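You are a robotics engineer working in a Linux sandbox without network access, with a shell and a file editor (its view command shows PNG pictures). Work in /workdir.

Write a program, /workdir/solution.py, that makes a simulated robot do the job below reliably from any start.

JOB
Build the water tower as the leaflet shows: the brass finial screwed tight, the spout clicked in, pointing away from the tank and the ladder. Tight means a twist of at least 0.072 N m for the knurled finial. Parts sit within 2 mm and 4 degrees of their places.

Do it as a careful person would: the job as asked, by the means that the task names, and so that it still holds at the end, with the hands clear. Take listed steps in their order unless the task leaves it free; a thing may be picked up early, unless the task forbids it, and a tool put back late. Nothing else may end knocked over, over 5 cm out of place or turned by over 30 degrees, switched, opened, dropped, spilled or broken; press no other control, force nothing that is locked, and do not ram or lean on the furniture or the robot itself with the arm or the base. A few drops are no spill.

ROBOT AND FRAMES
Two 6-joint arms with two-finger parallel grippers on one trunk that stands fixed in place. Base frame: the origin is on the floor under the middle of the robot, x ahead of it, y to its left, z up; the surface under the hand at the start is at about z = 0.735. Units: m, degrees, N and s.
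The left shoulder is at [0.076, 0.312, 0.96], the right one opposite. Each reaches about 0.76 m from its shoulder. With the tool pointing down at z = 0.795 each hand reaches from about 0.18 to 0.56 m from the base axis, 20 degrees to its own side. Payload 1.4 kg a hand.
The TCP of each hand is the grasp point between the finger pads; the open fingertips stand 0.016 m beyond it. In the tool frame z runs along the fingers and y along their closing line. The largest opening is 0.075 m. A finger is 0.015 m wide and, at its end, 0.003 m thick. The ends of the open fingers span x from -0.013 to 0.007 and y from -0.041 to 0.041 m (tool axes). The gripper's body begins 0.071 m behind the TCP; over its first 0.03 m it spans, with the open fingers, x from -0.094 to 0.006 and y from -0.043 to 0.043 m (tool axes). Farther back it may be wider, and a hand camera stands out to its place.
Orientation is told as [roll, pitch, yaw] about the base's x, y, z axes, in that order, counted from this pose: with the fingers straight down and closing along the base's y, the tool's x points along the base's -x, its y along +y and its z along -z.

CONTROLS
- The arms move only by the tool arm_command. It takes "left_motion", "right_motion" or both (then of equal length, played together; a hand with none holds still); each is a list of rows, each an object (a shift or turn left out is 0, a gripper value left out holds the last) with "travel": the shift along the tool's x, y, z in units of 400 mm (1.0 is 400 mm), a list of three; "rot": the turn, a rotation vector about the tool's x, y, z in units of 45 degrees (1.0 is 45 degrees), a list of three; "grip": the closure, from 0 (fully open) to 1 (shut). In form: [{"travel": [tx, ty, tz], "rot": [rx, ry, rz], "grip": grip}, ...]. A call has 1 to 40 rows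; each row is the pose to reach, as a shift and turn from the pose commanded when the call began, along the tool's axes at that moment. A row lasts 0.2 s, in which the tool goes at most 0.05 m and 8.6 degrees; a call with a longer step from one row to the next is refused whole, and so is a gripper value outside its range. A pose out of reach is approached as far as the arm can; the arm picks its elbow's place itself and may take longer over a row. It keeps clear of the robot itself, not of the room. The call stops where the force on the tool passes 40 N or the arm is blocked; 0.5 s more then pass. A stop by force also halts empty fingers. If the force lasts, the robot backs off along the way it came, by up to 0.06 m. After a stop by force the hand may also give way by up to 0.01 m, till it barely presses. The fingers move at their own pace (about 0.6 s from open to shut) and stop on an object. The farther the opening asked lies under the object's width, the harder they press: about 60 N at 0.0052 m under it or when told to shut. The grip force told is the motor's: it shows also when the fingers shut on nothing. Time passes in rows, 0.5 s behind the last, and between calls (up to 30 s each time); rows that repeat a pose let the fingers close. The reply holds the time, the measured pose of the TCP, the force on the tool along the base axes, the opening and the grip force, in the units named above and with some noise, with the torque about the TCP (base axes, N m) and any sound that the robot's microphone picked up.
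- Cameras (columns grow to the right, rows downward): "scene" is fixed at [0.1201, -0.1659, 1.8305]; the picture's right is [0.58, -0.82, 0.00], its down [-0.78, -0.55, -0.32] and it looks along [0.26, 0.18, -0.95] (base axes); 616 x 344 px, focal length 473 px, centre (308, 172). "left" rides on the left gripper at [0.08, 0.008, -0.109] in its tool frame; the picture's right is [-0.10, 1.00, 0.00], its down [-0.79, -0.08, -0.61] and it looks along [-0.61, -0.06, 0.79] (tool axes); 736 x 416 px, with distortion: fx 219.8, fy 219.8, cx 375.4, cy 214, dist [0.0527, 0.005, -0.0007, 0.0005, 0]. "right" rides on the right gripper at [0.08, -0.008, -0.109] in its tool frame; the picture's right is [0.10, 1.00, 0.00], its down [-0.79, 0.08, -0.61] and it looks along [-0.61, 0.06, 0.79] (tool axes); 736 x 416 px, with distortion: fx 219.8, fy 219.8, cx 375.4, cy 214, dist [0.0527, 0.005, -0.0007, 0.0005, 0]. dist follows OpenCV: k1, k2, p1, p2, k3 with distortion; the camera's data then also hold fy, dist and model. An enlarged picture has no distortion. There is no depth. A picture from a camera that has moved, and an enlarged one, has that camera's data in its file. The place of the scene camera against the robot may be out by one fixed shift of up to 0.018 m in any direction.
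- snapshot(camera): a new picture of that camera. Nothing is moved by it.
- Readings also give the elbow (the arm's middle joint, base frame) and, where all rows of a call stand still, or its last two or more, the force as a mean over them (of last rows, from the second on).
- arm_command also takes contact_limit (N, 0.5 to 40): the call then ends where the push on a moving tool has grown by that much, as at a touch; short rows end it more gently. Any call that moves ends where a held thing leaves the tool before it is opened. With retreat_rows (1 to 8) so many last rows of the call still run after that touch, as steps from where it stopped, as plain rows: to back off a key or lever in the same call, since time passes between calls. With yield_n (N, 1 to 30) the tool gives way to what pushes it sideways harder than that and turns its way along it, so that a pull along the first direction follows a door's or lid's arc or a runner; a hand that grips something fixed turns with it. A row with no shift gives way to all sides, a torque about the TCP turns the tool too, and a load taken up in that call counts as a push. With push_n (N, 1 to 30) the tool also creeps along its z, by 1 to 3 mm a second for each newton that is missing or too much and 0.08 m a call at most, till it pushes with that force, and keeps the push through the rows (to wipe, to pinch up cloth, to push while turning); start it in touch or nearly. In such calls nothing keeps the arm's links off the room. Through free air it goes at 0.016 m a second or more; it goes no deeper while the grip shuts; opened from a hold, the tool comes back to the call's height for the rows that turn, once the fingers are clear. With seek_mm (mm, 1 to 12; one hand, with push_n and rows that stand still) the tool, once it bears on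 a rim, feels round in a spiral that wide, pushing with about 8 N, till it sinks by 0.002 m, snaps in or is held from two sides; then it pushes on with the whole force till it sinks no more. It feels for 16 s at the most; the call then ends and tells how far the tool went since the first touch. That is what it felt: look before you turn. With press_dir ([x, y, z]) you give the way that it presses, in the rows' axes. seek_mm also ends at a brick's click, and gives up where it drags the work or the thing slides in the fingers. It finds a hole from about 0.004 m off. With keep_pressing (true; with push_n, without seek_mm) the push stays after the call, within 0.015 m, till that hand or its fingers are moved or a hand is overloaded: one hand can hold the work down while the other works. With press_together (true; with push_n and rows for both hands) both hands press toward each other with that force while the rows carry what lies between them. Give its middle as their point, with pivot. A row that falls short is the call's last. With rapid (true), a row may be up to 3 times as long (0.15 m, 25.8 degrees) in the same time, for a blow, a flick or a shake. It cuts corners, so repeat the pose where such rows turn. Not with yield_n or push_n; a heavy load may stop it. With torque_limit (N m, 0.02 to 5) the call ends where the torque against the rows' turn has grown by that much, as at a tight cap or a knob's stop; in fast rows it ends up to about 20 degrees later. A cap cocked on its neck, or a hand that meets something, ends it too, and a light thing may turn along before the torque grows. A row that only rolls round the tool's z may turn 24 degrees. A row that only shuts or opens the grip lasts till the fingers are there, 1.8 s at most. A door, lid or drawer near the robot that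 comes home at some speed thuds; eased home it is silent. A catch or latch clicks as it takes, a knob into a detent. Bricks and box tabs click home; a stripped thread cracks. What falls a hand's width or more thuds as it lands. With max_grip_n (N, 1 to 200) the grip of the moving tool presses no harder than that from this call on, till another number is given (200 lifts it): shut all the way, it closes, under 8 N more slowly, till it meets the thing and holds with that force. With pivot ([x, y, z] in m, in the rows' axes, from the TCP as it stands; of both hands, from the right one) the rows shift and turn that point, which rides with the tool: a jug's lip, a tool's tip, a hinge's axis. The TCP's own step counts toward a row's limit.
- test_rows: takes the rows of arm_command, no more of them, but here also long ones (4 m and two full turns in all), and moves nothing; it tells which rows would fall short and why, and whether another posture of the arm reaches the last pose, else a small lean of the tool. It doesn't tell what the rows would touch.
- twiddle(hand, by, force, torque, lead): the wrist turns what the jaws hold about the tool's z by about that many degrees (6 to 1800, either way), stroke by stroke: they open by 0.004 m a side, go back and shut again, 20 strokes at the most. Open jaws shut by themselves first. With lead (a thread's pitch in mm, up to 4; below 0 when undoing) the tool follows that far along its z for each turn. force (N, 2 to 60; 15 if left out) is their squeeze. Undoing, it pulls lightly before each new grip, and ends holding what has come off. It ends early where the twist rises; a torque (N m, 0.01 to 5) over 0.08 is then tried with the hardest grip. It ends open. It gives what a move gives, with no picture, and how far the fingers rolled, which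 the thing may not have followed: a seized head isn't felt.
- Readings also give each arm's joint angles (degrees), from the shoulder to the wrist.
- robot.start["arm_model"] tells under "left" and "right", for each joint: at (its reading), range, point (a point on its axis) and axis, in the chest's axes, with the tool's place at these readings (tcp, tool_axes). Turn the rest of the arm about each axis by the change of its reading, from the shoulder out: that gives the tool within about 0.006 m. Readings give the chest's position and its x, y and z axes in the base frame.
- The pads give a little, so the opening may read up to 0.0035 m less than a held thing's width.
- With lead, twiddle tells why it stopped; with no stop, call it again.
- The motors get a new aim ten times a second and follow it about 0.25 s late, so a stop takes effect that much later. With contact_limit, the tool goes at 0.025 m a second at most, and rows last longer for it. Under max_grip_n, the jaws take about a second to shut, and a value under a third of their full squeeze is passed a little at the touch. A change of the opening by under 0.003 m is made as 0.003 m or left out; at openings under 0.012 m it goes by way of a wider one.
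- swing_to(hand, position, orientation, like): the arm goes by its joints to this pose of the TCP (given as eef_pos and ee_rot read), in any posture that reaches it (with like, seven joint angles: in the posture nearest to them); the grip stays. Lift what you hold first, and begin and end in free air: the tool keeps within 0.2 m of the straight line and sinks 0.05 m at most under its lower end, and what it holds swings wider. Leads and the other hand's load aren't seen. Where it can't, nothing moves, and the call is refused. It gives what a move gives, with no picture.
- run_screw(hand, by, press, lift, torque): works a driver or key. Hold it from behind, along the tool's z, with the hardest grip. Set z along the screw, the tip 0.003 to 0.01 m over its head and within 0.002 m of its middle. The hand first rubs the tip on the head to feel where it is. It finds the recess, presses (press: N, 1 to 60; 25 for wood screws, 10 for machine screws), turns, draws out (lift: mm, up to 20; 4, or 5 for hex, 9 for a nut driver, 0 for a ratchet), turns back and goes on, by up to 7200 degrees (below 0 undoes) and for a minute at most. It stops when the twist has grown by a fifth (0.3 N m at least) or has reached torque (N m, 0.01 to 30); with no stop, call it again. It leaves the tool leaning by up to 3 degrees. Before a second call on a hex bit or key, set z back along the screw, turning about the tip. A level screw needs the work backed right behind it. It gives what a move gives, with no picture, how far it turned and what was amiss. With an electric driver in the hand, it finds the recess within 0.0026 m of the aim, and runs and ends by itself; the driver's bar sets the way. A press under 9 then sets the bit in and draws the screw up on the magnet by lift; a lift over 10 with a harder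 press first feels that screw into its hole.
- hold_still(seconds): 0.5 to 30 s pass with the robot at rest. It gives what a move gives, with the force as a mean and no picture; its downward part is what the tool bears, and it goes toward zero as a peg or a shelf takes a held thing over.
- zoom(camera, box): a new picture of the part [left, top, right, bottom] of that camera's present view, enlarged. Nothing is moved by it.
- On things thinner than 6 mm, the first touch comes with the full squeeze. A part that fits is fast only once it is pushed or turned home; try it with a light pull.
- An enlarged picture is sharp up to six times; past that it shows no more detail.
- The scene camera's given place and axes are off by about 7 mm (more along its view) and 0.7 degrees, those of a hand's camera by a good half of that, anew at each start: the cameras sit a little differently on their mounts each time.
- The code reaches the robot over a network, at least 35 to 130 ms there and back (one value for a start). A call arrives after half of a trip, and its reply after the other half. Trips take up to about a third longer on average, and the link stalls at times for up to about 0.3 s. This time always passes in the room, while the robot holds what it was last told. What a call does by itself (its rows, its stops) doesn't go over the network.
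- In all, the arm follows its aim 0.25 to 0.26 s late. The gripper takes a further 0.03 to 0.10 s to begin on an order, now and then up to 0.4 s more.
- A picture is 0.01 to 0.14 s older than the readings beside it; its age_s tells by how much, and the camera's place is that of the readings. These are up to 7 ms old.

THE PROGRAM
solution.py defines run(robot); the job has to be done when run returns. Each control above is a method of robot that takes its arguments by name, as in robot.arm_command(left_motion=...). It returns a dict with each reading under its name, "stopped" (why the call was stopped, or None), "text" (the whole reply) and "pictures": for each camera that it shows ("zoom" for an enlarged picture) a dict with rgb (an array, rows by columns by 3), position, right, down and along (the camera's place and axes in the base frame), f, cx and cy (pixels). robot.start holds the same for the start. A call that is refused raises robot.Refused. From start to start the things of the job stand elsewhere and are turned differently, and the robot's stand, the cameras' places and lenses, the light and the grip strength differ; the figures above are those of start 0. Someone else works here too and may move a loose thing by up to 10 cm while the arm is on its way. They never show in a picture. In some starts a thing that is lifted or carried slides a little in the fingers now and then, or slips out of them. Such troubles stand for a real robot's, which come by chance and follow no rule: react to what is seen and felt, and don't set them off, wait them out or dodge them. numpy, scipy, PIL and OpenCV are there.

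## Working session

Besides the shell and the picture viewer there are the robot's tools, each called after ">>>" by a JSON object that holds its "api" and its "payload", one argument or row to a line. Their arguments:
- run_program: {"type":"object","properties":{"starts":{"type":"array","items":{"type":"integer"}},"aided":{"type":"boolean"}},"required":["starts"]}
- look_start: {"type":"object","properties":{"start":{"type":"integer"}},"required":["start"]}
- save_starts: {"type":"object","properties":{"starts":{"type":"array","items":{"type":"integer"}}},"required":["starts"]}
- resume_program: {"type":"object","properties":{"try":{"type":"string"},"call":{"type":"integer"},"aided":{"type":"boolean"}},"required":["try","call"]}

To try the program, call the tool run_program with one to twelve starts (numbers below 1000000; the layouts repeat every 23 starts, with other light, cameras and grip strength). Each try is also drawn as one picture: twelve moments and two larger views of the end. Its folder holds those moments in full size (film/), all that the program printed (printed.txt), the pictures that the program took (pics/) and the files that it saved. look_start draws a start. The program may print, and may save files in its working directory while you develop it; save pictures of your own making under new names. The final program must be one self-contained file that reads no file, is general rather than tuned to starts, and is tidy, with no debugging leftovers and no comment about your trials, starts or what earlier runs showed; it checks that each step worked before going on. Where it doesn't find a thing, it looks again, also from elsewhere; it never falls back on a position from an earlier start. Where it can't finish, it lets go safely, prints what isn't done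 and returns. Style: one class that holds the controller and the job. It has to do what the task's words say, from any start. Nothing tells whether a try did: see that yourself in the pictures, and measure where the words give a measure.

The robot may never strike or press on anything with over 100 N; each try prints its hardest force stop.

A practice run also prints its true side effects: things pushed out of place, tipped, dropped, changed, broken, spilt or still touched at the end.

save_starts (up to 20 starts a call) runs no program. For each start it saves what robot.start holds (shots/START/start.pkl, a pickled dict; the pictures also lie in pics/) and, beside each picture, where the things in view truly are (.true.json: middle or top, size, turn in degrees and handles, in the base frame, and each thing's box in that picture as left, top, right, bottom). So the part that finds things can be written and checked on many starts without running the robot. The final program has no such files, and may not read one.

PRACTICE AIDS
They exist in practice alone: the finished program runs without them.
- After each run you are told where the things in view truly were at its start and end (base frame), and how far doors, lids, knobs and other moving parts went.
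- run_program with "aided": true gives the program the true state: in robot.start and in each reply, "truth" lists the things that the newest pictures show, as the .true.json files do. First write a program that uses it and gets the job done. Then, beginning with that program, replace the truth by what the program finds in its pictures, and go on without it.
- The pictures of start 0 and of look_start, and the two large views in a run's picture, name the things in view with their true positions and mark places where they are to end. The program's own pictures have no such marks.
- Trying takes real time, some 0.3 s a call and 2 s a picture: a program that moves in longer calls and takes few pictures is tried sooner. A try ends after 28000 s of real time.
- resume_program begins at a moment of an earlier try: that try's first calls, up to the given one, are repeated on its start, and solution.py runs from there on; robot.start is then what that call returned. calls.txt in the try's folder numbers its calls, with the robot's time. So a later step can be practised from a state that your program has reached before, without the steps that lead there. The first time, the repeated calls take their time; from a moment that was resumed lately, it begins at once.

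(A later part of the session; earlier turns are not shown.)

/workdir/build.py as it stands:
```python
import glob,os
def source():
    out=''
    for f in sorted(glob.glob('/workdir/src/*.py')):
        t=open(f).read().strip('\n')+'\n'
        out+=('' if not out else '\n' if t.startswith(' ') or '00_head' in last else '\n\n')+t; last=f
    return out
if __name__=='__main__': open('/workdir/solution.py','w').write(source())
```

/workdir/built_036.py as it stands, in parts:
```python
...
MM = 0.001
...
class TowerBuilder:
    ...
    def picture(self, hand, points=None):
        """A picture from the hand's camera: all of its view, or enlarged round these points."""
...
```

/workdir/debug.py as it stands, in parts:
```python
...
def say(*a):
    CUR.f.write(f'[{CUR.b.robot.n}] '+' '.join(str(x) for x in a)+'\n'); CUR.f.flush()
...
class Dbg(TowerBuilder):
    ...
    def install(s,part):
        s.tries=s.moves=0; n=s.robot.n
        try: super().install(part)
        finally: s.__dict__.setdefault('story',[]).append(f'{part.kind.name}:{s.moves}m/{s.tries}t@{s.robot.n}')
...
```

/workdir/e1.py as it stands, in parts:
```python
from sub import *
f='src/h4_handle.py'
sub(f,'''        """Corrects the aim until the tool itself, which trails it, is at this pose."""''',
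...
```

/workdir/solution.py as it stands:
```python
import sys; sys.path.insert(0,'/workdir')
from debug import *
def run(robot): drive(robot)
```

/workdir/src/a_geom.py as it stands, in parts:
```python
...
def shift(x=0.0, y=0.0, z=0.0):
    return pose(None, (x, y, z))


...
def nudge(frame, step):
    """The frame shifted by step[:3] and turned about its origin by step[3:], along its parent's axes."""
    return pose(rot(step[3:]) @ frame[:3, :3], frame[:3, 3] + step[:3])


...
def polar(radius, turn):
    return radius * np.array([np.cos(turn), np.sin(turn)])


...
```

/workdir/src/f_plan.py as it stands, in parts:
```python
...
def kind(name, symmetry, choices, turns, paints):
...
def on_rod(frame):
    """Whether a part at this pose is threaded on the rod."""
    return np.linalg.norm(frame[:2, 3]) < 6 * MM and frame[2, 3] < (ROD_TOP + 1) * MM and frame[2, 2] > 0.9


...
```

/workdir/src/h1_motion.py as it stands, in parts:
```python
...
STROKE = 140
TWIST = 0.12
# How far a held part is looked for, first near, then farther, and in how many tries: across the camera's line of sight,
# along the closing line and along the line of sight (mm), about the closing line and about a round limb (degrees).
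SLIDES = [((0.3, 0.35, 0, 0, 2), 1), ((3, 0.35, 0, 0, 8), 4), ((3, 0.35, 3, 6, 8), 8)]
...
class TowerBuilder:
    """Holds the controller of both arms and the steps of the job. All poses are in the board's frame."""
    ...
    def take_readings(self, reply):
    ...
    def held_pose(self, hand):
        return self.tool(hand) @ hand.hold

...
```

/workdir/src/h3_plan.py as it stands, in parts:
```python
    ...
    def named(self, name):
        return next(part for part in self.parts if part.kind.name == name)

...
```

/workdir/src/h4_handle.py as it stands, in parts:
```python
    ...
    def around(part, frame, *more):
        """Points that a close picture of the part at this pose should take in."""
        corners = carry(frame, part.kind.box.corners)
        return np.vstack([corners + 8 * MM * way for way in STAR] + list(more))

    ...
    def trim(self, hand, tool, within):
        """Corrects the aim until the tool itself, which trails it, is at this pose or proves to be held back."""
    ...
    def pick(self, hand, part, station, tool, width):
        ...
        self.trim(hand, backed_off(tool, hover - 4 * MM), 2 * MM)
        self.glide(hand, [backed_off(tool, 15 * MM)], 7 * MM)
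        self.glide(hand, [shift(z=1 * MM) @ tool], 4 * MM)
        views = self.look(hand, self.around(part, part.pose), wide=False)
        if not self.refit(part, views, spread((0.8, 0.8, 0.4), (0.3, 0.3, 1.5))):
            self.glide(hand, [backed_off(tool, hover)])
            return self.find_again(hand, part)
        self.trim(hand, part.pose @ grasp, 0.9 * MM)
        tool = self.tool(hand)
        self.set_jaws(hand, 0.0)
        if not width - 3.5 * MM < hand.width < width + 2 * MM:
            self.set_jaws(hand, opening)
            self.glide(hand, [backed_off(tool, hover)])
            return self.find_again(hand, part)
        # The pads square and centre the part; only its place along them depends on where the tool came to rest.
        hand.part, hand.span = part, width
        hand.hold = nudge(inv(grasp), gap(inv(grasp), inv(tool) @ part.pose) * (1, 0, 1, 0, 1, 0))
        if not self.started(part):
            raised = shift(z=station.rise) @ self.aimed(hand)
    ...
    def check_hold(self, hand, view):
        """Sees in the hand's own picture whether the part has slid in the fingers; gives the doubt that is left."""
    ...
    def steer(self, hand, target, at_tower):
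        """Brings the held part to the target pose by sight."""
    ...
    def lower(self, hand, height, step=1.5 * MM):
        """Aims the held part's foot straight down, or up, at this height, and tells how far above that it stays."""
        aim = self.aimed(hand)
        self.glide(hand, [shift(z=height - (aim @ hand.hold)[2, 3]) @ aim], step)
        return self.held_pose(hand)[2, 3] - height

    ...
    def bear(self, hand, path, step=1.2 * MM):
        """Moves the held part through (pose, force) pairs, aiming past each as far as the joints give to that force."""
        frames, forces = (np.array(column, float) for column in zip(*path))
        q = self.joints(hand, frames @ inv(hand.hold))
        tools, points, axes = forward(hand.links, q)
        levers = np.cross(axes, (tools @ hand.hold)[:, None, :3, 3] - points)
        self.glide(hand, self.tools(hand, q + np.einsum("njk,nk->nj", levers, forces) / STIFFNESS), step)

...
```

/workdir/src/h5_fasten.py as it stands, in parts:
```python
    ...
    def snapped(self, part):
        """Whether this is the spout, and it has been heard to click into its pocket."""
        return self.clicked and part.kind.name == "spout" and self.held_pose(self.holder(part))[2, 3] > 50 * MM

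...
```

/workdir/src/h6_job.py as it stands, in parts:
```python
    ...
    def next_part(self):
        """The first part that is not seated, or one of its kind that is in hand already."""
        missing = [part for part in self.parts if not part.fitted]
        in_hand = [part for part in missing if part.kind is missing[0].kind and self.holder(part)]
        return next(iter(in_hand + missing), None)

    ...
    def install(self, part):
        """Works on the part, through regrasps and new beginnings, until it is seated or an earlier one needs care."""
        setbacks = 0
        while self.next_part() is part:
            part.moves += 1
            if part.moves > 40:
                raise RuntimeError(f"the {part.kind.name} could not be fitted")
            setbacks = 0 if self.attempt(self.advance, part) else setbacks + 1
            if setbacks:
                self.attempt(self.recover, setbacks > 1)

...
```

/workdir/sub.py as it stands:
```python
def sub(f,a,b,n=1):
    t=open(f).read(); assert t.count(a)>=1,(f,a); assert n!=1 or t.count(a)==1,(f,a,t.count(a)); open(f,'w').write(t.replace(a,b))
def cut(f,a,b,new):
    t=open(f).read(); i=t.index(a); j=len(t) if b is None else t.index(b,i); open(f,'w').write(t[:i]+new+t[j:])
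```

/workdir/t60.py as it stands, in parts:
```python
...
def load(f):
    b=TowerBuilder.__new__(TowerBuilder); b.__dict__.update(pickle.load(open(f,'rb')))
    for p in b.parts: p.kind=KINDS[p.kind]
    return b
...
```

```bash
cd /workdir && cat > exp5.py <<'EOF'
import sys; sys.path.insert(0,'/workdir')
from debug import *
def st(aim,*pairs): return [(shift(z=h*MM)@aim,-p*EZ) for h,p in pairs]
class X(Dbg):
    def sunk(s,hand,rim): return s.held_pose(hand)[2,3]<rim[2,3]-3.6*MM
    def rest(s,hand,rim,aim):
        if s.sunk(hand,rim): return '#'
        circle=[(shift(z=-1*MM)@aim,np.r_[polar(3,t),-6]) for t in np.linspace(0,2*np.pi,7)]
        s.bear(hand,circle+st(aim,(-1.5,8),(-4,4)),2.5*MM)
        return '+' if s.sunk(hand,rim) else '.'
    def cur(s,hand,rim):
        s.bear(hand,st(rim,(2,0),(0,1),(-0.7,4),(-1,8),(-4,4)))
        return s.rest(hand,rim,rim)
    def land(s,hand,rim):
        aim=rim
        for k in range(4):
            s.bear(hand,st(aim,(3,0),(0,1),(-0.5,2)))
            miss=gap(s.held_pose(hand),rim)*(1,1,0,0,0,0)
            if np.linalg.norm(miss)<0.7*MM or s.sunk(hand,rim) or k==3: break
            aim=nudge(aim,0.85*miss)
        s.bear(hand,st(aim,(-0.7,4),(-1,8),(-4,4)))
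        return str(k)+s.rest(hand,rim,aim)
    def plug_in(s,hand,target,mouth,at_tower):
        rim=shift(z=mouth-target[2,3])@target
        res={'cur':[],'land':[]}
        if at_tower and not on_rod(target):
          for rep in range(4):
            for name in res:
                s.lower(hand,mouth+5*MM,4*MM); s.trim(hand,shift(z=5*MM)@rim@inv(hand.hold),0.8*MM)
                if name=='cur' and rep%2==0: s.steer(hand,shift(z=5*MM)@rim,at_tower)
                say('TRIAL',name); res[name].append(getattr(s,name)(hand,rim)); say('RESULT',name,res[name][-1])
                if s.clicked: break
            if s.clicked: break
          print(hand.part.kind.name,hand.name,*[f'{k}: '+' '.join(v) for k,v in res.items()])
        if not s.snapped(hand.part): super().plug_in(hand,target,mouth,at_tower)
def run(robot):
    b=X(robot); b.named('finial').fitted=True
    try:
        while b.next_part(): b.install(b.next_part())
    except Exception: traceback.print_exc(limit=-3,file=sys.stdout)
EOF
cp runs/050_start48/states/0133_leg.pkl resume/ && cp exp5.py solution.py; grep -h "has_sunk [lr]" runs/050_*/log.txt | sed 's/.*part//' | tr '\n' ' '
```

```text
 (0.5,0.5,11.3;t0.3,y-0.1)  (21.4,23.7,8.7;t0.1,y-90.0)  (24.7,154.5,0.1;t0.2,y-0.0)  (20.4,-22.1,8.7;t0.6,y89.9)  (-21.5,22.8,7.8;t0.2,y-0.0)  (-21.4,-23.4,8.7;t0.2,y90.1)  (1.6,-0.5,72.2;t0.2,y0.0)  (0.0,-59.0,7.9;t0.1,y-0.2)  (-54.9,215.6,0.1;t0.6,y89.9)  (1.3,44.7,73.5;t0.4,y0.1)  (1.1,0.1,11.3;t0.2,y-90.3)  (21.2,23.6,8.8;t0.2,y-90.1)  (20.7,-23.5,10.1;t0.2,y90.3)  (-21.3,22.6,8.5;t0.2,y0.1)  (-21.5,-21.0,9.2;t0.3,y-90.2)  (0.2,-0.3,69.4;t0.1,y-0.1)  (-0.5,-59.1,8.1;t0.3,y0.3)  (-54.3,215.1,0.4;t0.0,y-90.0)  (-0.6,41.1,74.2;t0.1,y-0.7)  (0.4,0.4,10.0;t0.1,y-0.2)  (19.6,20.8,8.9;t0.5,y-90.3)  (21.0,-22.6,8.8;t0.2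,y90.1)  (-20.2,22.8,8.2;t0.3,y-0.4)  (-21.5,-23.8,7.9;t0.4,y89.9)  (0.1,0.4,70.6;t0.2,y0.2)  (-0.1,-58.6,8.9;t0.5,y-0.4)  (-54.7,216.2,0.6;t0.4,y90.4)  (-3.2,42.3,77.7;t1.0,y-0.3)  (1.2,43.2,75.6;t0.7,y-0.2)  (0.0,-0.3,9.7;t0.5,y90.1)  (21.3,23.6,8.2;t0.3,y-89.9)  (21.3,-23.9,9.3;t0.4,y90.1)  (-22.2,21.9,8.4;t0.4,y-0.1)  (-23.0,-23.8,8.8;t0.4,y90.1)  (0.8,1.1,70.6;t0.7,y-0.1)  (0.0,-58.4,8.9;t0.3,y0.4)  (-55.2,215.3,1.1;t0.2,y-90.0)  (-0.1,43.0,73.8;t0.3,y-0.1) 
```

>>> {"api": "resume_program", "payload": {
  "try": "050_start48",
  "call": 133
}}

```text
start 48: the program ran to its end; ended at 5756 s after 3170 calls; force stops 0; side effects: none; picture: runs/051_start48/film.png
truly, at the start (base frame, m): boarded pipe shaft middle [0.38, -0.02, 0.775], turned -45.0 degrees; timber leg middle [0.54, 0.17, 0.778], turned -90.0 degrees; timber leg middle [0.54, 0.125, 0.778], turned -90.0 degrees; timber leg middle [0.54, 0.08, 0.778], turned -90.0 degrees; timber leg middle [0.54, 0.035, 0.778], turned -90.0 degrees; plank deck middle [0.417, -0.286, 0.751], turned 88.0 degrees; stave tank middle [0.506, -0.426, 0.769], turned 150.0 degrees; conical roof middle [0.607, -0.4, 0.754], turned 136.0 degrees; ladder middle [0.46, 0.18, 0.79], turned -90.0 degrees; knurled finial middle [0.623, -0.314, 0.751], turned 103.0 degrees; filler spout middle [0.627, -0.017, 0.75], turned -109.0 degrees; tower base middle [0.515, -0.12, 0.822], turned -90.0 degrees; blue project board middle [0.61, -0.12, 0.742], turned -90.0 degrees; blue lead middle [0.64, 0.421, 0.737]; water tower leaflet middle [0.767, -0.12, 0.877], turned -90.0 degrees; blue plug middle [0.62, 0.574, 0.741], turned 180.0 degrees
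truly, at the end (base frame, m): boarded pipe shaft middle [0.514, -0.12, 0.783], turned -90.0 degrees; timber leg middle [0.493, -0.144, 0.786], turned 1.0 degrees; timber leg middle [0.493, -0.098, 0.786], turned -90.0 degrees; timber leg middle [0.535, -0.144, 0.786], turned 1.0 degrees; timber leg middle [0.535, -0.098, 0.786], turned -180.0 degrees; plank deck middle [0.514, -0.121, 0.821], turned -90.0 degrees; stave tank middle [0.514, -0.121, 0.848], turned -150.0 degrees; conical roof middle [0.514, -0.121, 0.883], turned -180.0 degrees; ladder middle [0.514, -0.179, 0.798], turned -90.0 degrees; knurled finial middle [0.62, -0.316, 0.751], turned -167.0 degrees; filler spout middle [0.514, -0.063, 0.842], turned -90.0 degrees; tower base middle [0.514, -0.121, 0.822], turned -90.0 degrees; blue project board middle [0.61, -0.121, 0.742], turned -90.0 degrees; water tower leaflet middle [0.766, -0.121, 0.877], turned -90.0 degrees
leg left cur: . . # . land: 0# 0# 1+ 3.
leg right cur: # # # # land: 3# 2. 1# 1#
leg left cur: # # # # land: 3# 2# 1# 0#
leg left cur: # # # # land: 3# 1# 2# 2#
ladder right cur: # + # # land: 0+ 1# 0# 3#
spout left cur: . # # # land: 3# 3# 1# 3#
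spout left cur: # # # # land: 1. 1. 1. 3#
spout left cur: # # # # land: 1# 1. 1. 0#
spout left cur: # # # # land: 0# 1# 1# 1#
spout left cur: # # # # land: 1. 0# 3# 2.
spout left cur: # . # . land: 3# 3. 1. 0.
spout left cur: # . . . land: 3# 0+ 0. 1#
spout left cur: # # # . land: 0# 0# 3# 3#
spout left cur: # . . . land: 0. 3# 1. 0.
spout left cur: # # # . land: 3+ 2# 3# 3#
spout left cur: . # # # land: 1# 3# 0# 2.
spout left cur: # # # # land: 3+ 3+ 1. 1.
spout left cur: # # # # land: 2# 1# 1# 1#
spout left cur: # # # # land: 3# 3. 3+ 3.
spout left cur: . # # # land: 1# 1. 3. 1#
spout left cur: . . # # land: 1. 1. 1+ 1#
spout left cur: # # # # land: 3. 3# 3. 2.
spout left cur: # # # # land: 2# 3# 1+ 1.
spout left cur: # # # . land: 2. 3. 0# 2.
Traceback (most recent call last):
  File "solution.py", line 39, in run
    while b.next_part(): b.install(b.next_part())
                         ~~~~~~~~~^^^^^^^^^^^^^^^
  File "/workdir/debug.py", line 84, in install
    try: super().install(part)
         ~~~~~~~~~~~~~~~^^^^^^
RuntimeError: the spout could not be fitted
```

```bash
cd /workdir && cp built_036.py solution.py; grep "PLAN\|SETBACK\|BASE\|DISLODGE" runs/051_start48/log.txt | cut -c1-150 | head -70; cat runs/051_start48/printed.txt | grep -i sound | head
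```

```text
[133] PLAN leg left put az-90/t50 (21.0,23.0,8.0;t0.0,y0.0) w8 0.0s
[265] PLAN leg right take az0/t50 (25.0,200.0,0.0;t0.0,y0.0) w8 0.7s
[282] PLAN leg right put az90/t50 (21.0,-23.0,8.0;t0.0,y0.0) w8 0.0s
[365] PLAN leg left take az0/t50 (25.0,245.0,0.0;t0.0,y0.0) w8 0.9s
[380] PLAN leg left put az-0/t50 (-21.0,23.0,8.0;t0.0,y0.0) w8 0.0s
[467] PLAN leg left take az-90/t50 (25.0,290.0,0.0;t0.0,y0.0) w8 0.7s
[483] PLAN leg left put az-0/t54 (-21.0,-23.0,8.0;t0.0,y0.0) w8 0.0s
[577] PLAN deck right take az88/t-20 (-98.9,-167.2,2.0;t0.4,y177.9) w58 0.3s
[591] PLAN deck right put az-90/t-20 (0.0,0.0,70.0;t0.0,y0.0) w58 0.0s
[638] PLAN tank right take az-34/t40 (-7.9,-309.6,-1.3;t0.5,y-3.8) w54 1.3s
[652] PLAN tank right put az30/t40 (0.0,0.0,79.0;t0.0,y0.0) w54 0.1s
[688] PLAN roof right take az-16/t40 (91.8,-281.6,2.0;t0.2,y-0.8) w59 0.9s
[702] PLAN roof right put az30/t40 (0.0,0.0,129.0;t0.0,y0.0) w59 0.1s
[729] PLAN ladder right take az90/t50 (-55.0,300.0,0.0;t0.0,y0.0) w14 0.3s
[746] PLAN ladder right put az90/t50 (0.0,-59.0,8.0;t0.0,y0.0) w14 0.0s
[839] PLAN spout left take az-19/t45 (130.1,81.2,5.9;t89.6,y-24.7) w4 1.7s
[857] PLAN spout left put az90/t-44 (-55.0,215.0,0.0;t0.0,y90.0) w4 1.6s
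[880] PLAN spout left take az0/t50 (-55.6,215.5,-0.0;t0.2,y90.1) w12 0.1s
[897] PLAN spout left put az-90/t50 (1.0,43.4,72.9;t0.0,y-0.3) w12 0.0s
[1005] PLAN spout left take az-93/t71 (-0.6,42.7,75.1;t0.9,y-2.7) w12 0.3s
[1129] PLAN spout left take az-92/t71 (-0.2,42.5,74.2;t0.5,y-1.9) w12 0.3s
[1249] PLAN spout left take az-91/t70 (-0.3,42.2,74.2;t0.5,y-0.8) w12 0.4s
[1354] PLAN spout left take az-90/t70 (-0.6,42.4,74.2;t0.5,y-0.1) w12 0.3s
[1467] PLAN spout left take az-89/t70 (-0.8,43.2,74.3;t0.4,y0.7) w12 0.4s
[1602] PLAN spout left take az-90/t71 (-0.5,42.9,74.4;t0.6,y-0.5) w12 0.4s
[1727] PLAN spout left take az-91/t70 (-0.6,42.2,74.3;t0.5,y-0.5) w12 0.4s
[1844] PLAN spout left take az-90/t70 (-0.3,42.2,74.3;t0.6,y-0.4) w12 0.3s
[1962] PLAN spout left take az-92/t70 (0.3,42.6,74.2;t0.6,y-1.8) w12 0.4s
[2187] PLAN spout left take az-91/t71 (0.4,42.6,74.0;t0.7,y-1.3) w12 0.4s
[2304] PLAN spout left take az-91/t70 (-0.3,43.1,74.3;t0.6,y-1.2) w12 0.4s
[2416] PLAN spout left take az-90/t70 (-0.5,42.6,74.3;t0.5,y-0.4) w12 0.4s
[2578] PLAN spout left take az-91/t70 (-0.3,42.7,74.3;t0.6,y-0.8) w12 0.5s
[2687] PLAN spout left take az-90/t70 (-0.3,42.6,74.2;t0.6,y-0.3) w12 0.4s
[2809] PLAN spout left take az-91/t70 (-0.3,42.4,74.3;t0.5,y-0.8) w12 0.4s
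[2940] PLAN spout left take az-91/t71 (-0.3,42.9,74.3;t0.8,y-0.6) w12 0.3s
[3065] PLAN spout left take az-90/t70 (-0.5,42.6,74.4;t0.7,y-0.3) w12 0.4s
[3175] PLAN spout left take az-91/t70 (-0.3,42.6,74.3;t0.6,y-1.0) w12 0.4s
```

```bash
cd /workdir && awk -F'[][]' '($2>=980 && $2<=1005) || ($2>=1105 && $2<=1129)|| ($2>=1228 && $2<=1249)' runs/051_start48/log.txt | grep -v "fit look\|fit identify\|trim\|fit register\|check_hold" | cut -c1-150; ls -la --time-style=full-iso runs/050_start*/printed.txt runs/050_start*/states/*shaft* runs/03[6-9]*/printed.txt runs/040*/printed.txt | cut -c30-
```

```text
[980]   fit measure 0.87/75 [ 3.6  1.2 -1.4 -0.1 -0.  -0. ] sd [1.3 0.4 1.1 0.2 0.  0. ]
[985] bear l n27 lag [ 1.3 -2.9  4.7 -1.1 -0.7 -0.5] F [-3.9  3.   2.5] w11.2 part (-0.2,43.5,72.7;t0.3,y-0.4)
[986] has_sunk l n1 lag [-0.7 -1.6  0.8 -0.5 -0.2 -0.4] F [-3.1  2.5  1.4] w11.2 part (-0.8,41.6,73.5;t0.7,y-0.8)
[988] set_jaws l n4 lag [-0.5 -1.6  1.2 -0.6 -0.2 -0.4] F [-0.7  0.5  0.4] w11.2 part (-1.1,41.6,73.4;t0.7,y-0.8)
[989] bear l n8 lag [ 2.1 -5.5  8.7 -1.7 -0.9 -0.9] F [-5.6  4.   4.1] w11.2 part (-0.8,42.5,71.3;t0.6,y-0.6)
[990] bear l n6 lag [ 4.4 -8.  13.5 -2.7 -1.5 -1.2] F [ 1.3 -0.5  5.5] w11.2 part (-1.2,43.0,69.2;t1.0,y-0.6)
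[991] bear l n6 lag [  6.1 -11.5  18.8  -4.3  -2.7  -1.7] F [ 3.5  0.  10.4] w11.2 part (-1.9,42.4,67.4;t1.1,y-0.6)
[992] bear l n6 lag [  8.5 -14.5  24.4  -5.3  -3.2  -2.1] F [ 0.6  2.5 11.5] w11.2 part (-2.6,42.7,66.4;t1.3,y-0.7)
[993] bear l n6 lag [ 10.  -17.9  29.6  -6.7  -4.   -2.7] F [ 2.1  2.9 14.4] w11.2 part (-3.9,42.5,65.0;t1.6,y-0.9)
[994] bear l n6 lag [ 12.1 -20.8  34.7  -7.8  -4.7  -3. ] F [-1.3  4.2 15.3] w11.2 part (-4.9,43.0,63.5;t1.8,y-0.9)
[995] bear l n6 lag [ 14.7 -24.4  39.8  -9.   -5.3  -3.3] F [-1.1  7.2 21.1] w11.2 part (-5.4,42.7,62.3;t2.1,y-0.9)
[996] bear l n6 lag [ 16.9 -27.2  43.1 -10.   -5.5  -3.9] F [ 0.2  4.3 22.7] w11.2 part (-7.0,43.6,59.7;t2.8,y-1.2)
[997] bear l n6 lag [ 19.4 -30.7  48.3 -11.2  -6.4  -4.1] F [ 1.3  4.2 25.6] w11.2 part (-7.6,43.6,58.5;t2.8,y-1.2)
[998] bear l n6 lag [ 21.4 -34.2  51.6 -12.1  -7.2  -4.4] F [ 0.5  5.5 25.4] w11.2 part (-9.0,44.0,55.7;t2.8,y-1.2)
[999] bear l n27 lag [-1.1 -1.4  0.4 -0.3  0.1 -0.5] F [ 2.6 -0.2  0.7] w11.2 part (-0.2,41.8,73.5;t0.4,y-0.8)
[1000] lower l n2 lag [-1.2 -1.6  1.1 -0.5 -0.  -0.6] F [ 4.4 -2.   2.2] w11.2 part (-0.2,41.7,72.6;t0.5,y-0.8)
[1001] set_jaws l n1 lag [-0.  -1.4  1.9 -0.2 -0.2 -0.3] F [-3.9  2.   0.4] w19.2 tcp [ 1.2 51.4 98.2]
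[1002] release l n4 lag [ 0.   0.1 -2.3  0.4  0.2  0.4] F [ 0.6 -0.4 -2.6] w19.2 tcp [  0.2  57.8 108.8]
[1003] release l n4 lag [ 0.3 -0.3 -2.7  0.2  0.3  0.3] F [-1.1 -0.6 -2.4] w19.2 tcp [  0.7  70.1 135.6]
[1005]   fit refit 0.73/422 [-0.9 -0.4  1.9 -0.9  0.  -2.4] sd [0.1 0.1 0.1 0.2 0.3 0.2]
[1005] PLAN spout left take az-93/t71 (-0.6,42.7,75.1;t0.9,y-2.7) w12 0.3s
[1109] bear l n26 lag [ 0.4 -2.3  4.9 -0.9 -0.6 -0.5] F [-3.   2.4  3.9] w10.9 part (-0.8,43.4,72.6;t0.6,y-0.4)
[1110] has_sunk l n1 lag [ 0.2 -0.5  1.7 -0.3 -0.4 -0.2] F [ 1.9 -0.2 -0.3] w10.9 part (-0.4,42.7,74.2;t0.4,y-0.6)
[1112] set_jaws l n4 lag [ 0.2 -0.4  1.6 -0.3 -0.4 -0.2] F [ 0.7 -0.8  0.3] w10.9 part (-0.5,42.8,74.1;t0.4,y-0.6)
[1113] bear l n8 lag [ 0.8 -4.7 10.  -1.8 -1.8 -1.1] F [3.6 0.9 4.8] w10.9 part (-1.1,41.8,71.8;t0.6,y-0.7)
[1114] bear l n6 lag [ 2.2 -6.1 15.6 -2.8 -3.  -1.8] F [-2.2  1.4  5.3] w10.9 part (-2.0,42.5,70.3;t0.7,y-1.0)
[1115] bear l n6 lag [ 4.6 -8.8 20.7 -3.5 -3.8 -2.2] F [-3.9  0.7  8.8] w10.9 part (-2.1,42.4,68.3;t0.7,y-1.0)
[1116] bear l n6 lag [  6.4 -11.1  27.   -4.7  -5.3  -2.6] F [ 2.6 -1.7 10.4] w10.9 part (-2.5,42.3,67.1;t0.8,y-1.0)
[1117] bear l n6 lag [  8.1 -13.1  32.4  -5.7  -6.5  -3.3] F [ 0.7  0.  13.4] w10.9 part (-3.4,42.7,65.5;t1.0,y-1.2)
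[1118] bear l n6 lag [ 10.  -15.9  38.4  -6.9  -7.7  -3.9] F [ 1.2  1.2 13.6] w10.9 part (-4.2,42.4,64.5;t1.2,y-1.4)
[1119] bear l n6 lag [ 12.9 -18.2  44.2  -7.8  -8.6  -4.2] F [-0.7  1.3 16.8] w10.9 part (-4.2,42.7,63.5;t1.2,y-1.4)
[1120] bear l n6 lag [ 14.8 -20.4  49.6  -8.7  -9.6  -4.8] F [ 1.   0.  16.8] w10.9 part (-5.4,43.2,62.0;t1.3,y-1.6)
[1121] bear l n6 lag [ 16.2 -22.9  54.5  -9.8 -10.5  -5. ] F [ 2.2  0.6 20.2] w10.9 part (-7.0,43.5,60.1;t1.5,y-1.4)
[1122] bear l n6 lag [ 19.2 -25.6  60.5 -10.9 -11.5  -5.7] F [ 0.   2.5 21.6] w10.9 part (-7.3,43.5,59.5;t1.7,y-1.7)
[1123] bear l n28 lag [-1.8 -1.3  0.8 -0.6 -0.  -0.7] F [ 1.  -1.   0.9] w10.9 part (-0.7,41.9,74.0;t0.7,y-1.0)
[1124] lower l n1 lag [-1.8 -1.2  1.9 -0.6 -0.  -0.7] F [ 0.7 -0.3  1.8] w10.9 part (-0.7,42.0,73.6;t0.7,y-1.0)
[1125] set_jaws l n1 lag [-1.8 -1.2  1.4 -0.6 -0.  -0.6] F [-1.3  1.3  1.4] w18.9 tcp [-0.4 53.1 94. ]
[1126] release l n4 lag [ 0.6 -0.5 -3.   0.   0.4  0.6] F [ 5.7 -3.5 -2.3] w18.9 tcp [  0.4  61.3 103.6]
[1127] release l n4 lag [ 0.5 -1.  -1.3  0.   0.1  0.3] F [ 5.1 -3.5 -2.3] w18.9 tcp [  0.6  78.2 129.9]
[1129]   fit refit 0.76/378 [-0.8 -0.7  1.2 -0.5 -0.1 -1.6] sd [0.1 0.  0.1 0.2 0.3 0.2]
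[1129] PLAN spout left take az-92/t71 (-0.2,42.5,74.2;t0.5,y-1.9) w12 0.3s
[1229] bear l n25 lag [ 0.6 -1.9  4.7 -0.8 -1.1 -0.4] F [-3.1  2.1  3.3] w11.2 part (-0.3,43.8,72.3;t0.1,y-0.3)
[1230] has_sunk l n1 lag [-0.4 -0.6  1.  -0.2 -0.2 -0.1] F [1.  0.  2.2] w11.2 part (-0.5,43.0,73.2;t0.2,y-0.3)
[1232] set_jaws l n4 lag [-0.2 -0.6  1.1 -0.3 -0.4 -0.2] F [-1.6  1.   0.7] w10.9 part (-0.3,42.9,73.2;t0.4,y-0.5)
[1233] bear l n8 lag [ 1.4 -3.4  9.8 -1.8 -2.  -1. ] F [1.9 0.  4.1] w10.9 part (-0.4,43.0,71.7;t0.5,y-0.6)
[1234] bear l n6 lag [ 3.7 -5.7 15.5 -2.8 -2.9 -1.7] F [0.4 1.7 7.3] w10.9 part (-0.3,43.0,70.3;t0.7,y-0.9)
[1235] bear l n6 lag [ 5.8 -7.3 20.3 -3.5 -4.  -1.9] F [-1.   2.2  7.4] w10.9 part (-0.5,43.8,67.8;t0.5,y-0.7)
[1236] bear l n6 lag [ 7.9 -9.1 26.4 -4.6 -5.2 -2.5] F [ 0.5 -0.3 10.6] w10.9 part (-0.8,44.3,66.9;t0.7,y-0.9)
[1237] bear l n6 lag [  9.4 -11.7  32.   -5.4  -6.1  -3. ] F [-2.7  2.8 12. ] w10.9 part (-2.0,44.3,65.4;t0.7,y-0.9)
[1238] bear l n6 lag [ 11.6 -14.2  38.1  -6.6  -7.2  -3.5] F [-0.7  1.8 13.9] w10.9 part (-2.4,44.2,64.4;t1.0,y-1.0)
[1239] bear l n6 lag [ 13.9 -16.7  44.   -7.7  -8.5  -4.1] F [ 1.1  2.5 17.3] w10.9 part (-2.8,44.3,63.4;t1.0,y-1.2)
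[1240] bear l n6 lag [ 15.8 -19.5  49.5  -8.7  -9.7  -4.6] F [ 2.1  2.7 17.3] w10.9 part (-3.8,44.2,62.1;t1.2,y-1.3)
[1241] bear l n6 lag [ 17.5 -21.5  53.9  -9.8 -10.5  -5. ] F [ 0.   3.8 20.8] w10.9 part (-5.2,45.0,59.8;t1.3,y-1.3)
[1242] bear l n6 lag [ 20.  -24.4  59.8 -11.  -11.6  -5.5] F [ 3.   2.8 24.2] w10.9 part (-5.7,44.7,58.9;t1.6,y-1.4)
[1243] bear l n27 lag [-0.5 -0.5  0.6 -0.4 -0.3 -0.6] F [1.7 0.1 0. ] w10.9 part (0.7,42.7,73.6;t0.6,y-0.9)
[1244] lower l n1 lag [-0.5 -0.5  1.6 -0.5 -0.4 -0.6] F [-3.   0.8  1.4] w10.9 part (0.7,42.7,73.1;t0.6,y-0.9)
[1245] set_jaws l n1 lag [ 0.1 -0.4  1.1 -0.4 -0.4 -0.4] F [-1.   0.8  0.8] w18.9 tcp [ 1.3 52.5 93.2]
[1246] release l n4 lag [ 0.1 -1.5 -3.3  0.1  0.4  0.2] F [ 0.9 -1.2 -1. ] w18.9 tcp [  0.9  59.7 102.8]
[1247] release l n4 lag [ 0.4 -1.1 -1.4  0.1  0.1  0. ] F [ 5.7 -4.  -2.4] w18.9 tcp [  1.3  77.2 129.2]
[1249]   fit refit 0.79/404 [-1.  -1.1  1.3 -0.4  0.3 -0.5] sd [0.1 0.  0.  0.1 0.3 0.2]
[1249] PLAN spout left take az-91/t70 (-0.3,42.2,74.2;t0.5,y-0.8) w12 0.4s
 26 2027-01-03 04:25:02.817085520 +0000 runs/036_start42/printed.txt
270 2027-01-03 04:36:40.425118870 +0000 runs/036_start43/printed.txt
 26 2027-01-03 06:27:53.121437867 +0000 runs/037_start26/printed.txt
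 26 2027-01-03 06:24:31.173684698 +0000 runs/037_start34/printed.txt
 26 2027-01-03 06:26:26.590479242 +0000 runs/037_start44/printed.txt
 26 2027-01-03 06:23:38.774446417 +0000 runs/037_start45/printed.txt
 26 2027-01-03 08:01:21.617705988 +0000 runs/038_start46/printed.txt
 26 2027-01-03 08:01:30.377706407 +0000 runs/038_start47/printed.txt
 76 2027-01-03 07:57:20.853694478 +0000 runs/038_start48/printed.txt
 26 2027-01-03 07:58:45.805698539 +0000 runs/038_start49/printed.txt
465 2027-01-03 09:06:55.589894057 +0000 runs/038_start50/printed.txt
 26 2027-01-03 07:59:13.961699885 +0000 runs/038_start51/printed.txt
677 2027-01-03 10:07:24.030067519 +0000 runs/039_start43/printed.txt
611 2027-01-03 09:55:55.143941368 +0000 runs/039_start50/printed.txt
420 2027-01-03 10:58:23.006213757 +0000 runs/040_start43/printed.txt
611 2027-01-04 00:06:38.260029747 +0000 runs/050_start26/printed.txt
838 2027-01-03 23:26:28.331732371 +0000 runs/050_start26/states/0081_shaft.pkl
657 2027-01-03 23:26:47.872303645 +0000 runs/050_start26/states/0098_shaft.pkl
614 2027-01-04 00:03:22.647829506 +0000 runs/050_start43/printed.txt
892 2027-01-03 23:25:37.615730517 +0000 runs/050_start43/states/0050_shaft.pkl
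715 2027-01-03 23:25:55.323731164 +0000 runs/050_start43/states/0064_shaft.pkl
617 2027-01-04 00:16:47.387842715 +0000 runs/050_start48/printed.txt
893 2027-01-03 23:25:39.471730585 +0000 runs/050_start48/states/0051_shaft.pkl
714 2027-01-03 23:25:56.511731208 +0000 runs/050_start48/states/0064_shaft.pkl
606 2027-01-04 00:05:04.472052927 +0000 runs/050_start50/printed.txt
892 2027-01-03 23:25:33.670317218 +0000 runs/050_start50/states/0050_shaft.pkl
714 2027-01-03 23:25:53.635731103 +0000 runs/050_start50/states/0064_shaft.pkl
```

View /workdir/runs/051_start48/film.png

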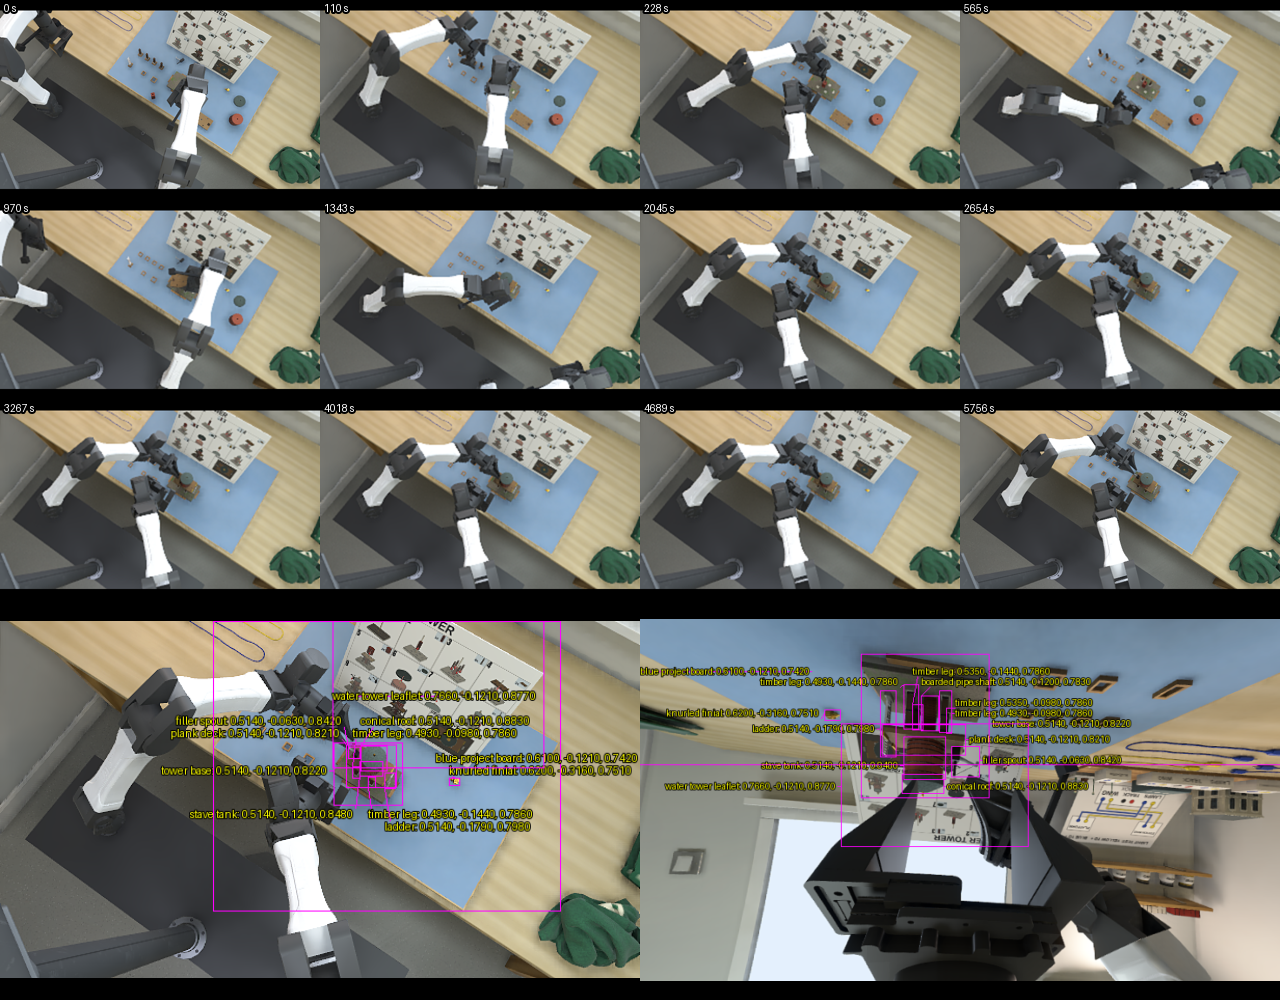

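```bash
cd /workdir; for d in runs/036* runs/037* runs/038* runs/039* runs/050* runs/051*; do f=$(ls -tr $d/pics | head -1); echo $d $(date -r $d/pics/$f +%H:%M) $(date -r $d/printed.txt +%H:%M) $(tail -1 $d/calls.txt | cut -c1-50); done; nproc; uptime
```

```text
runs/036_start42 04:25 874 1510.4 s arm_command
runs/036_start43 04:36 1013 1798.0 s arm_command
runs/037_start26 06:27 1003 1640.8 s arm_command
runs/037_start34 06:24 933 1567.2 s arm_command
runs/037_start44 06:26 884 1491.3 s arm_command
runs/037_start45 06:23 932 1486.4 s arm_command
runs/038_start46 08:01 951 1605.1 s arm_command
runs/038_start47 08:01 856 1509.6 s arm_command
runs/038_start48 07:57 831 1426.2 s arm_command
runs/038_start49 07:58 906 1539.1 s arm_command
runs/038_start50 09:06 1703 2598.4 s arm_command
runs/038_start51 07:59 831 1445.7 s arm_command
runs/039_start43 10:07 1015 1734.3 s arm_command
runs/039_start50 09:55 829 1425.0 s arm_command
runs/050_start26 00:00 00:06 906 1503.6 s arm_command
runs/050_start43 00:00 00:03 779 1388.6 s arm_command
runs/050_start48 00:00 00:16 1011 1707.5 s arm_command
runs/050_start50 00:00 00:05 784 1361.5 s arm_command
runs/051_start48 00:00 03:53 3303 5756.4 s zoom
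2
 03:56:17 up 16:17,  0 users,  load average: 0.27, 0.12, 0.04ls: cannot access 'runs/036_start42/pics': No such file or directory
date: runs/036_start42/pics/: No such file or directory
ls: cannot access 'runs/036_start43/pics': No such file or directory
date: runs/036_start43/pics/: No such file or directory
ls: cannot access 'runs/037_start26/pics': No such file or directory
date: runs/037_start26/pics/: No such file or directory
ls: cannot access 'runs/037_start34/pics': No such file or directory
date: runs/037_start34/pics/: No such file or directory
ls: cannot access 'runs/037_start44/pics': No such file or directory
date: runs/037_start44/pics/: No such file or directory
ls: cannot access 'runs/037_start45/pics': No such file or directory
date: runs/037_start45/pics/: No such file or directory
ls: cannot access 'runs/038_start46/pics': No such file or directory
date: runs/038_start46/pics/: No such file or directory
ls: cannot access 'runs/038_start47/pics': No such file or directory
date: runs/038_start47/pics/: No such file or directory
ls: cannot access 'runs/038_start48/pics': No such file or directory
date: runs/038_start48/pics/: No such file or directory
ls: cannot access 'runs/038_start49/pics': No such file or directory
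date: runs/038_start49/pics/: No such file or directory
ls: cannot access 'runs/038_start50/pics': No such file or directory
date: runs/038_start50/pics/: No such file or directory
ls: cannot access 'runs/038_start51/pics': No such file or directory
date: runs/038_start51/pics/: No such file or directory
ls: cannot access 'runs/039_start43/pics': No such file or directory
date: runs/039_start43/pics/: No such file or directory
ls: cannot access 'runs/039_start50/pics': No such file or directory
date: runs/039_start50/pics/: No such file or directory
```

```bash
cd /workdir && grep -n "take_readings\|clock" src/*.py | cut -c1-140; ls -la --time-style=+%H:%M runs/038_start46 | head -12; for d in runs/037_start44 runs/038_start4[6-9] runs/038_start5* runs/050_start43; do stat -c '%n %w' $d; done; grep -n "038\|037" ~/.bash_history 2>/dev/null | head -3; ls -d --time-style=+%d-%H:%M -l /tmp/bash_jobs.*/* | awk '{print $6}' | sort | uniq | grep "^03-0[4-9]" | tr '\n' ' '
```

```text
src/h1_motion.py:40:        self.take_readings(start)
src/h1_motion.py:62:    def take_readings(self, reply):
src/h1_motion.py:97:            self.take_readings(reply)
src/h1_motion.py:219:        clock = np.r_[0, np.cumsum(steps.max(1) / np.clip(rooms[1:] / (20 * MM), 0.5, 1) ** 2)]
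src/h1_motion.py:220:        ticks = np.r_[0.3, 0.9, np.arange(1.8, clock[-1] - 1.1, 0.9), clock[-1] - np.array([1.1, 0.5, 0.15, 0, 0])]
src/h1_motion.py:221:        self.play(hand, aims[np.searchsorted(clock, np.sort(ticks.clip(0, clock[-1])))])
src/h5_fasten.py:4:        """Tool poses along the longest clockwise stroke about the rod that the arm can make from this one."""
total 1592
drwxr-xr-x  2 agent agent    4096 11:50 .
drwxr-xr-x 91 agent agent    4096 00:19 ..
-rw-r--r--  1 agent agent   21129 00:00 calls.txt
-rw-r--r--  1 agent agent 1461182 00:00 film.png
-rw-r--r--  1 agent agent      26 08:01 printed.txt
-rw-r--r--  1 agent agent  128315 07:10 solution.py
runs/037_start44 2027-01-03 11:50:20.874205804 +0000
runs/038_start46 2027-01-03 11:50:23.618205904 +0000
runs/038_start47 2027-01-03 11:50:23.618205904 +0000
runs/038_start48 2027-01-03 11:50:23.618205904 +0000
runs/038_start49 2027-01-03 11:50:23.618205904 +0000
runs/038_start50 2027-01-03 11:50:23.618205904 +0000
runs/038_start51 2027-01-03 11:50:23.618205904 +0000
runs/050_start43 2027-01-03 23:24:15.967727533 +0000
```

```bash
cd /workdir && cp -r src src_bak10 && python3 - <<'EOF'
from sub import sub
sub('src/h4_handle.py','''        tool = self.tool(hand)
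        self.check_hold(hand, (self.picture(hand, self.around(part, tool @ hold)), tool @ hand.mount))
''','''        # Under load the arm reads too low, so the foot also has to stay down once the push is off.
        tool, height = self.tool(hand), max(height, self.held_pose(hand)[2, 3] - 1.3 * MM)
        self.check_hold(hand, (self.picture(hand, self.around(part, tool @ hold)), tool @ hand.mount))
''')
sub('src/h1_motion.py','''TWIST = 0.12
''','''TWIST = 0.12
PATIENCE = 90 * 60
''')
sub('src/h1_motion.py','''    def take_readings(self, reply):
''','''    def take_readings(self, reply):
        self.clock = reply["clock"]
''')
sub('src/h6_job.py','if part.moves > 40:','if part.moves > 40 or self.clock > PATIENCE:')
EOF
python3 build.py && cp solution.py built_052.py && diff built_036.py solution.py | grep -c '^[<>]' && awk 'length>120' solution.py | wc -l && python3 -c "
import solution, pickle, glob, types
st=pickle.load(open(sorted(glob.glob('shots/*/start.pkl'))[0],'rb'))
b=solution.TowerBuilder(types.SimpleNamespace(start=st,Refused=KeyError)); print('ok',b.clock)"; grep -n "open(\|pickle\|imwrite\|^class \|^import\|^from" solution.py; free -m | head -2
```

```text
38
0
ok 0.0
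3:import itertools
4:import re
5:from types import SimpleNamespace
7:import cv2
8:import numpy as np
9:from scipy.linalg import block_diag
10:from scipy.ndimage import minimum_filter1d
11:from scipy.spatial import ConvexHull, KDTree
12:from scipy.spatial.transform import Rotation
1129:class TowerBuilder:
               total        used        free      shared  buff/cache   available
Mem:            3984         412        2995          13         827        3572
```

```bash
cd /workdir && timeout 40 python3 -c "
import resource,sys,runpy
sys.argv=['offline.py','[20]','deck','spout']
try: runpy.run_path('offline.py',run_name='__main__')
finally: print(resource.getrusage(resource.RUSAGE_SELF).ru_maxrss/1024,'MB')" | tail -2 | cut -c1-200
```

```text
20 [ 0.415 -0.12 ] deck r:az-77/t20>az90/t20 h18 (0s) | spout r:az88/t0>az60/t0 w12@1,-212 r:az-120/t-35>az90/t55 w4@-55,215 l:az-90/t50>az0/t50 w4 h45 (12s)
462.6484375 MB
```

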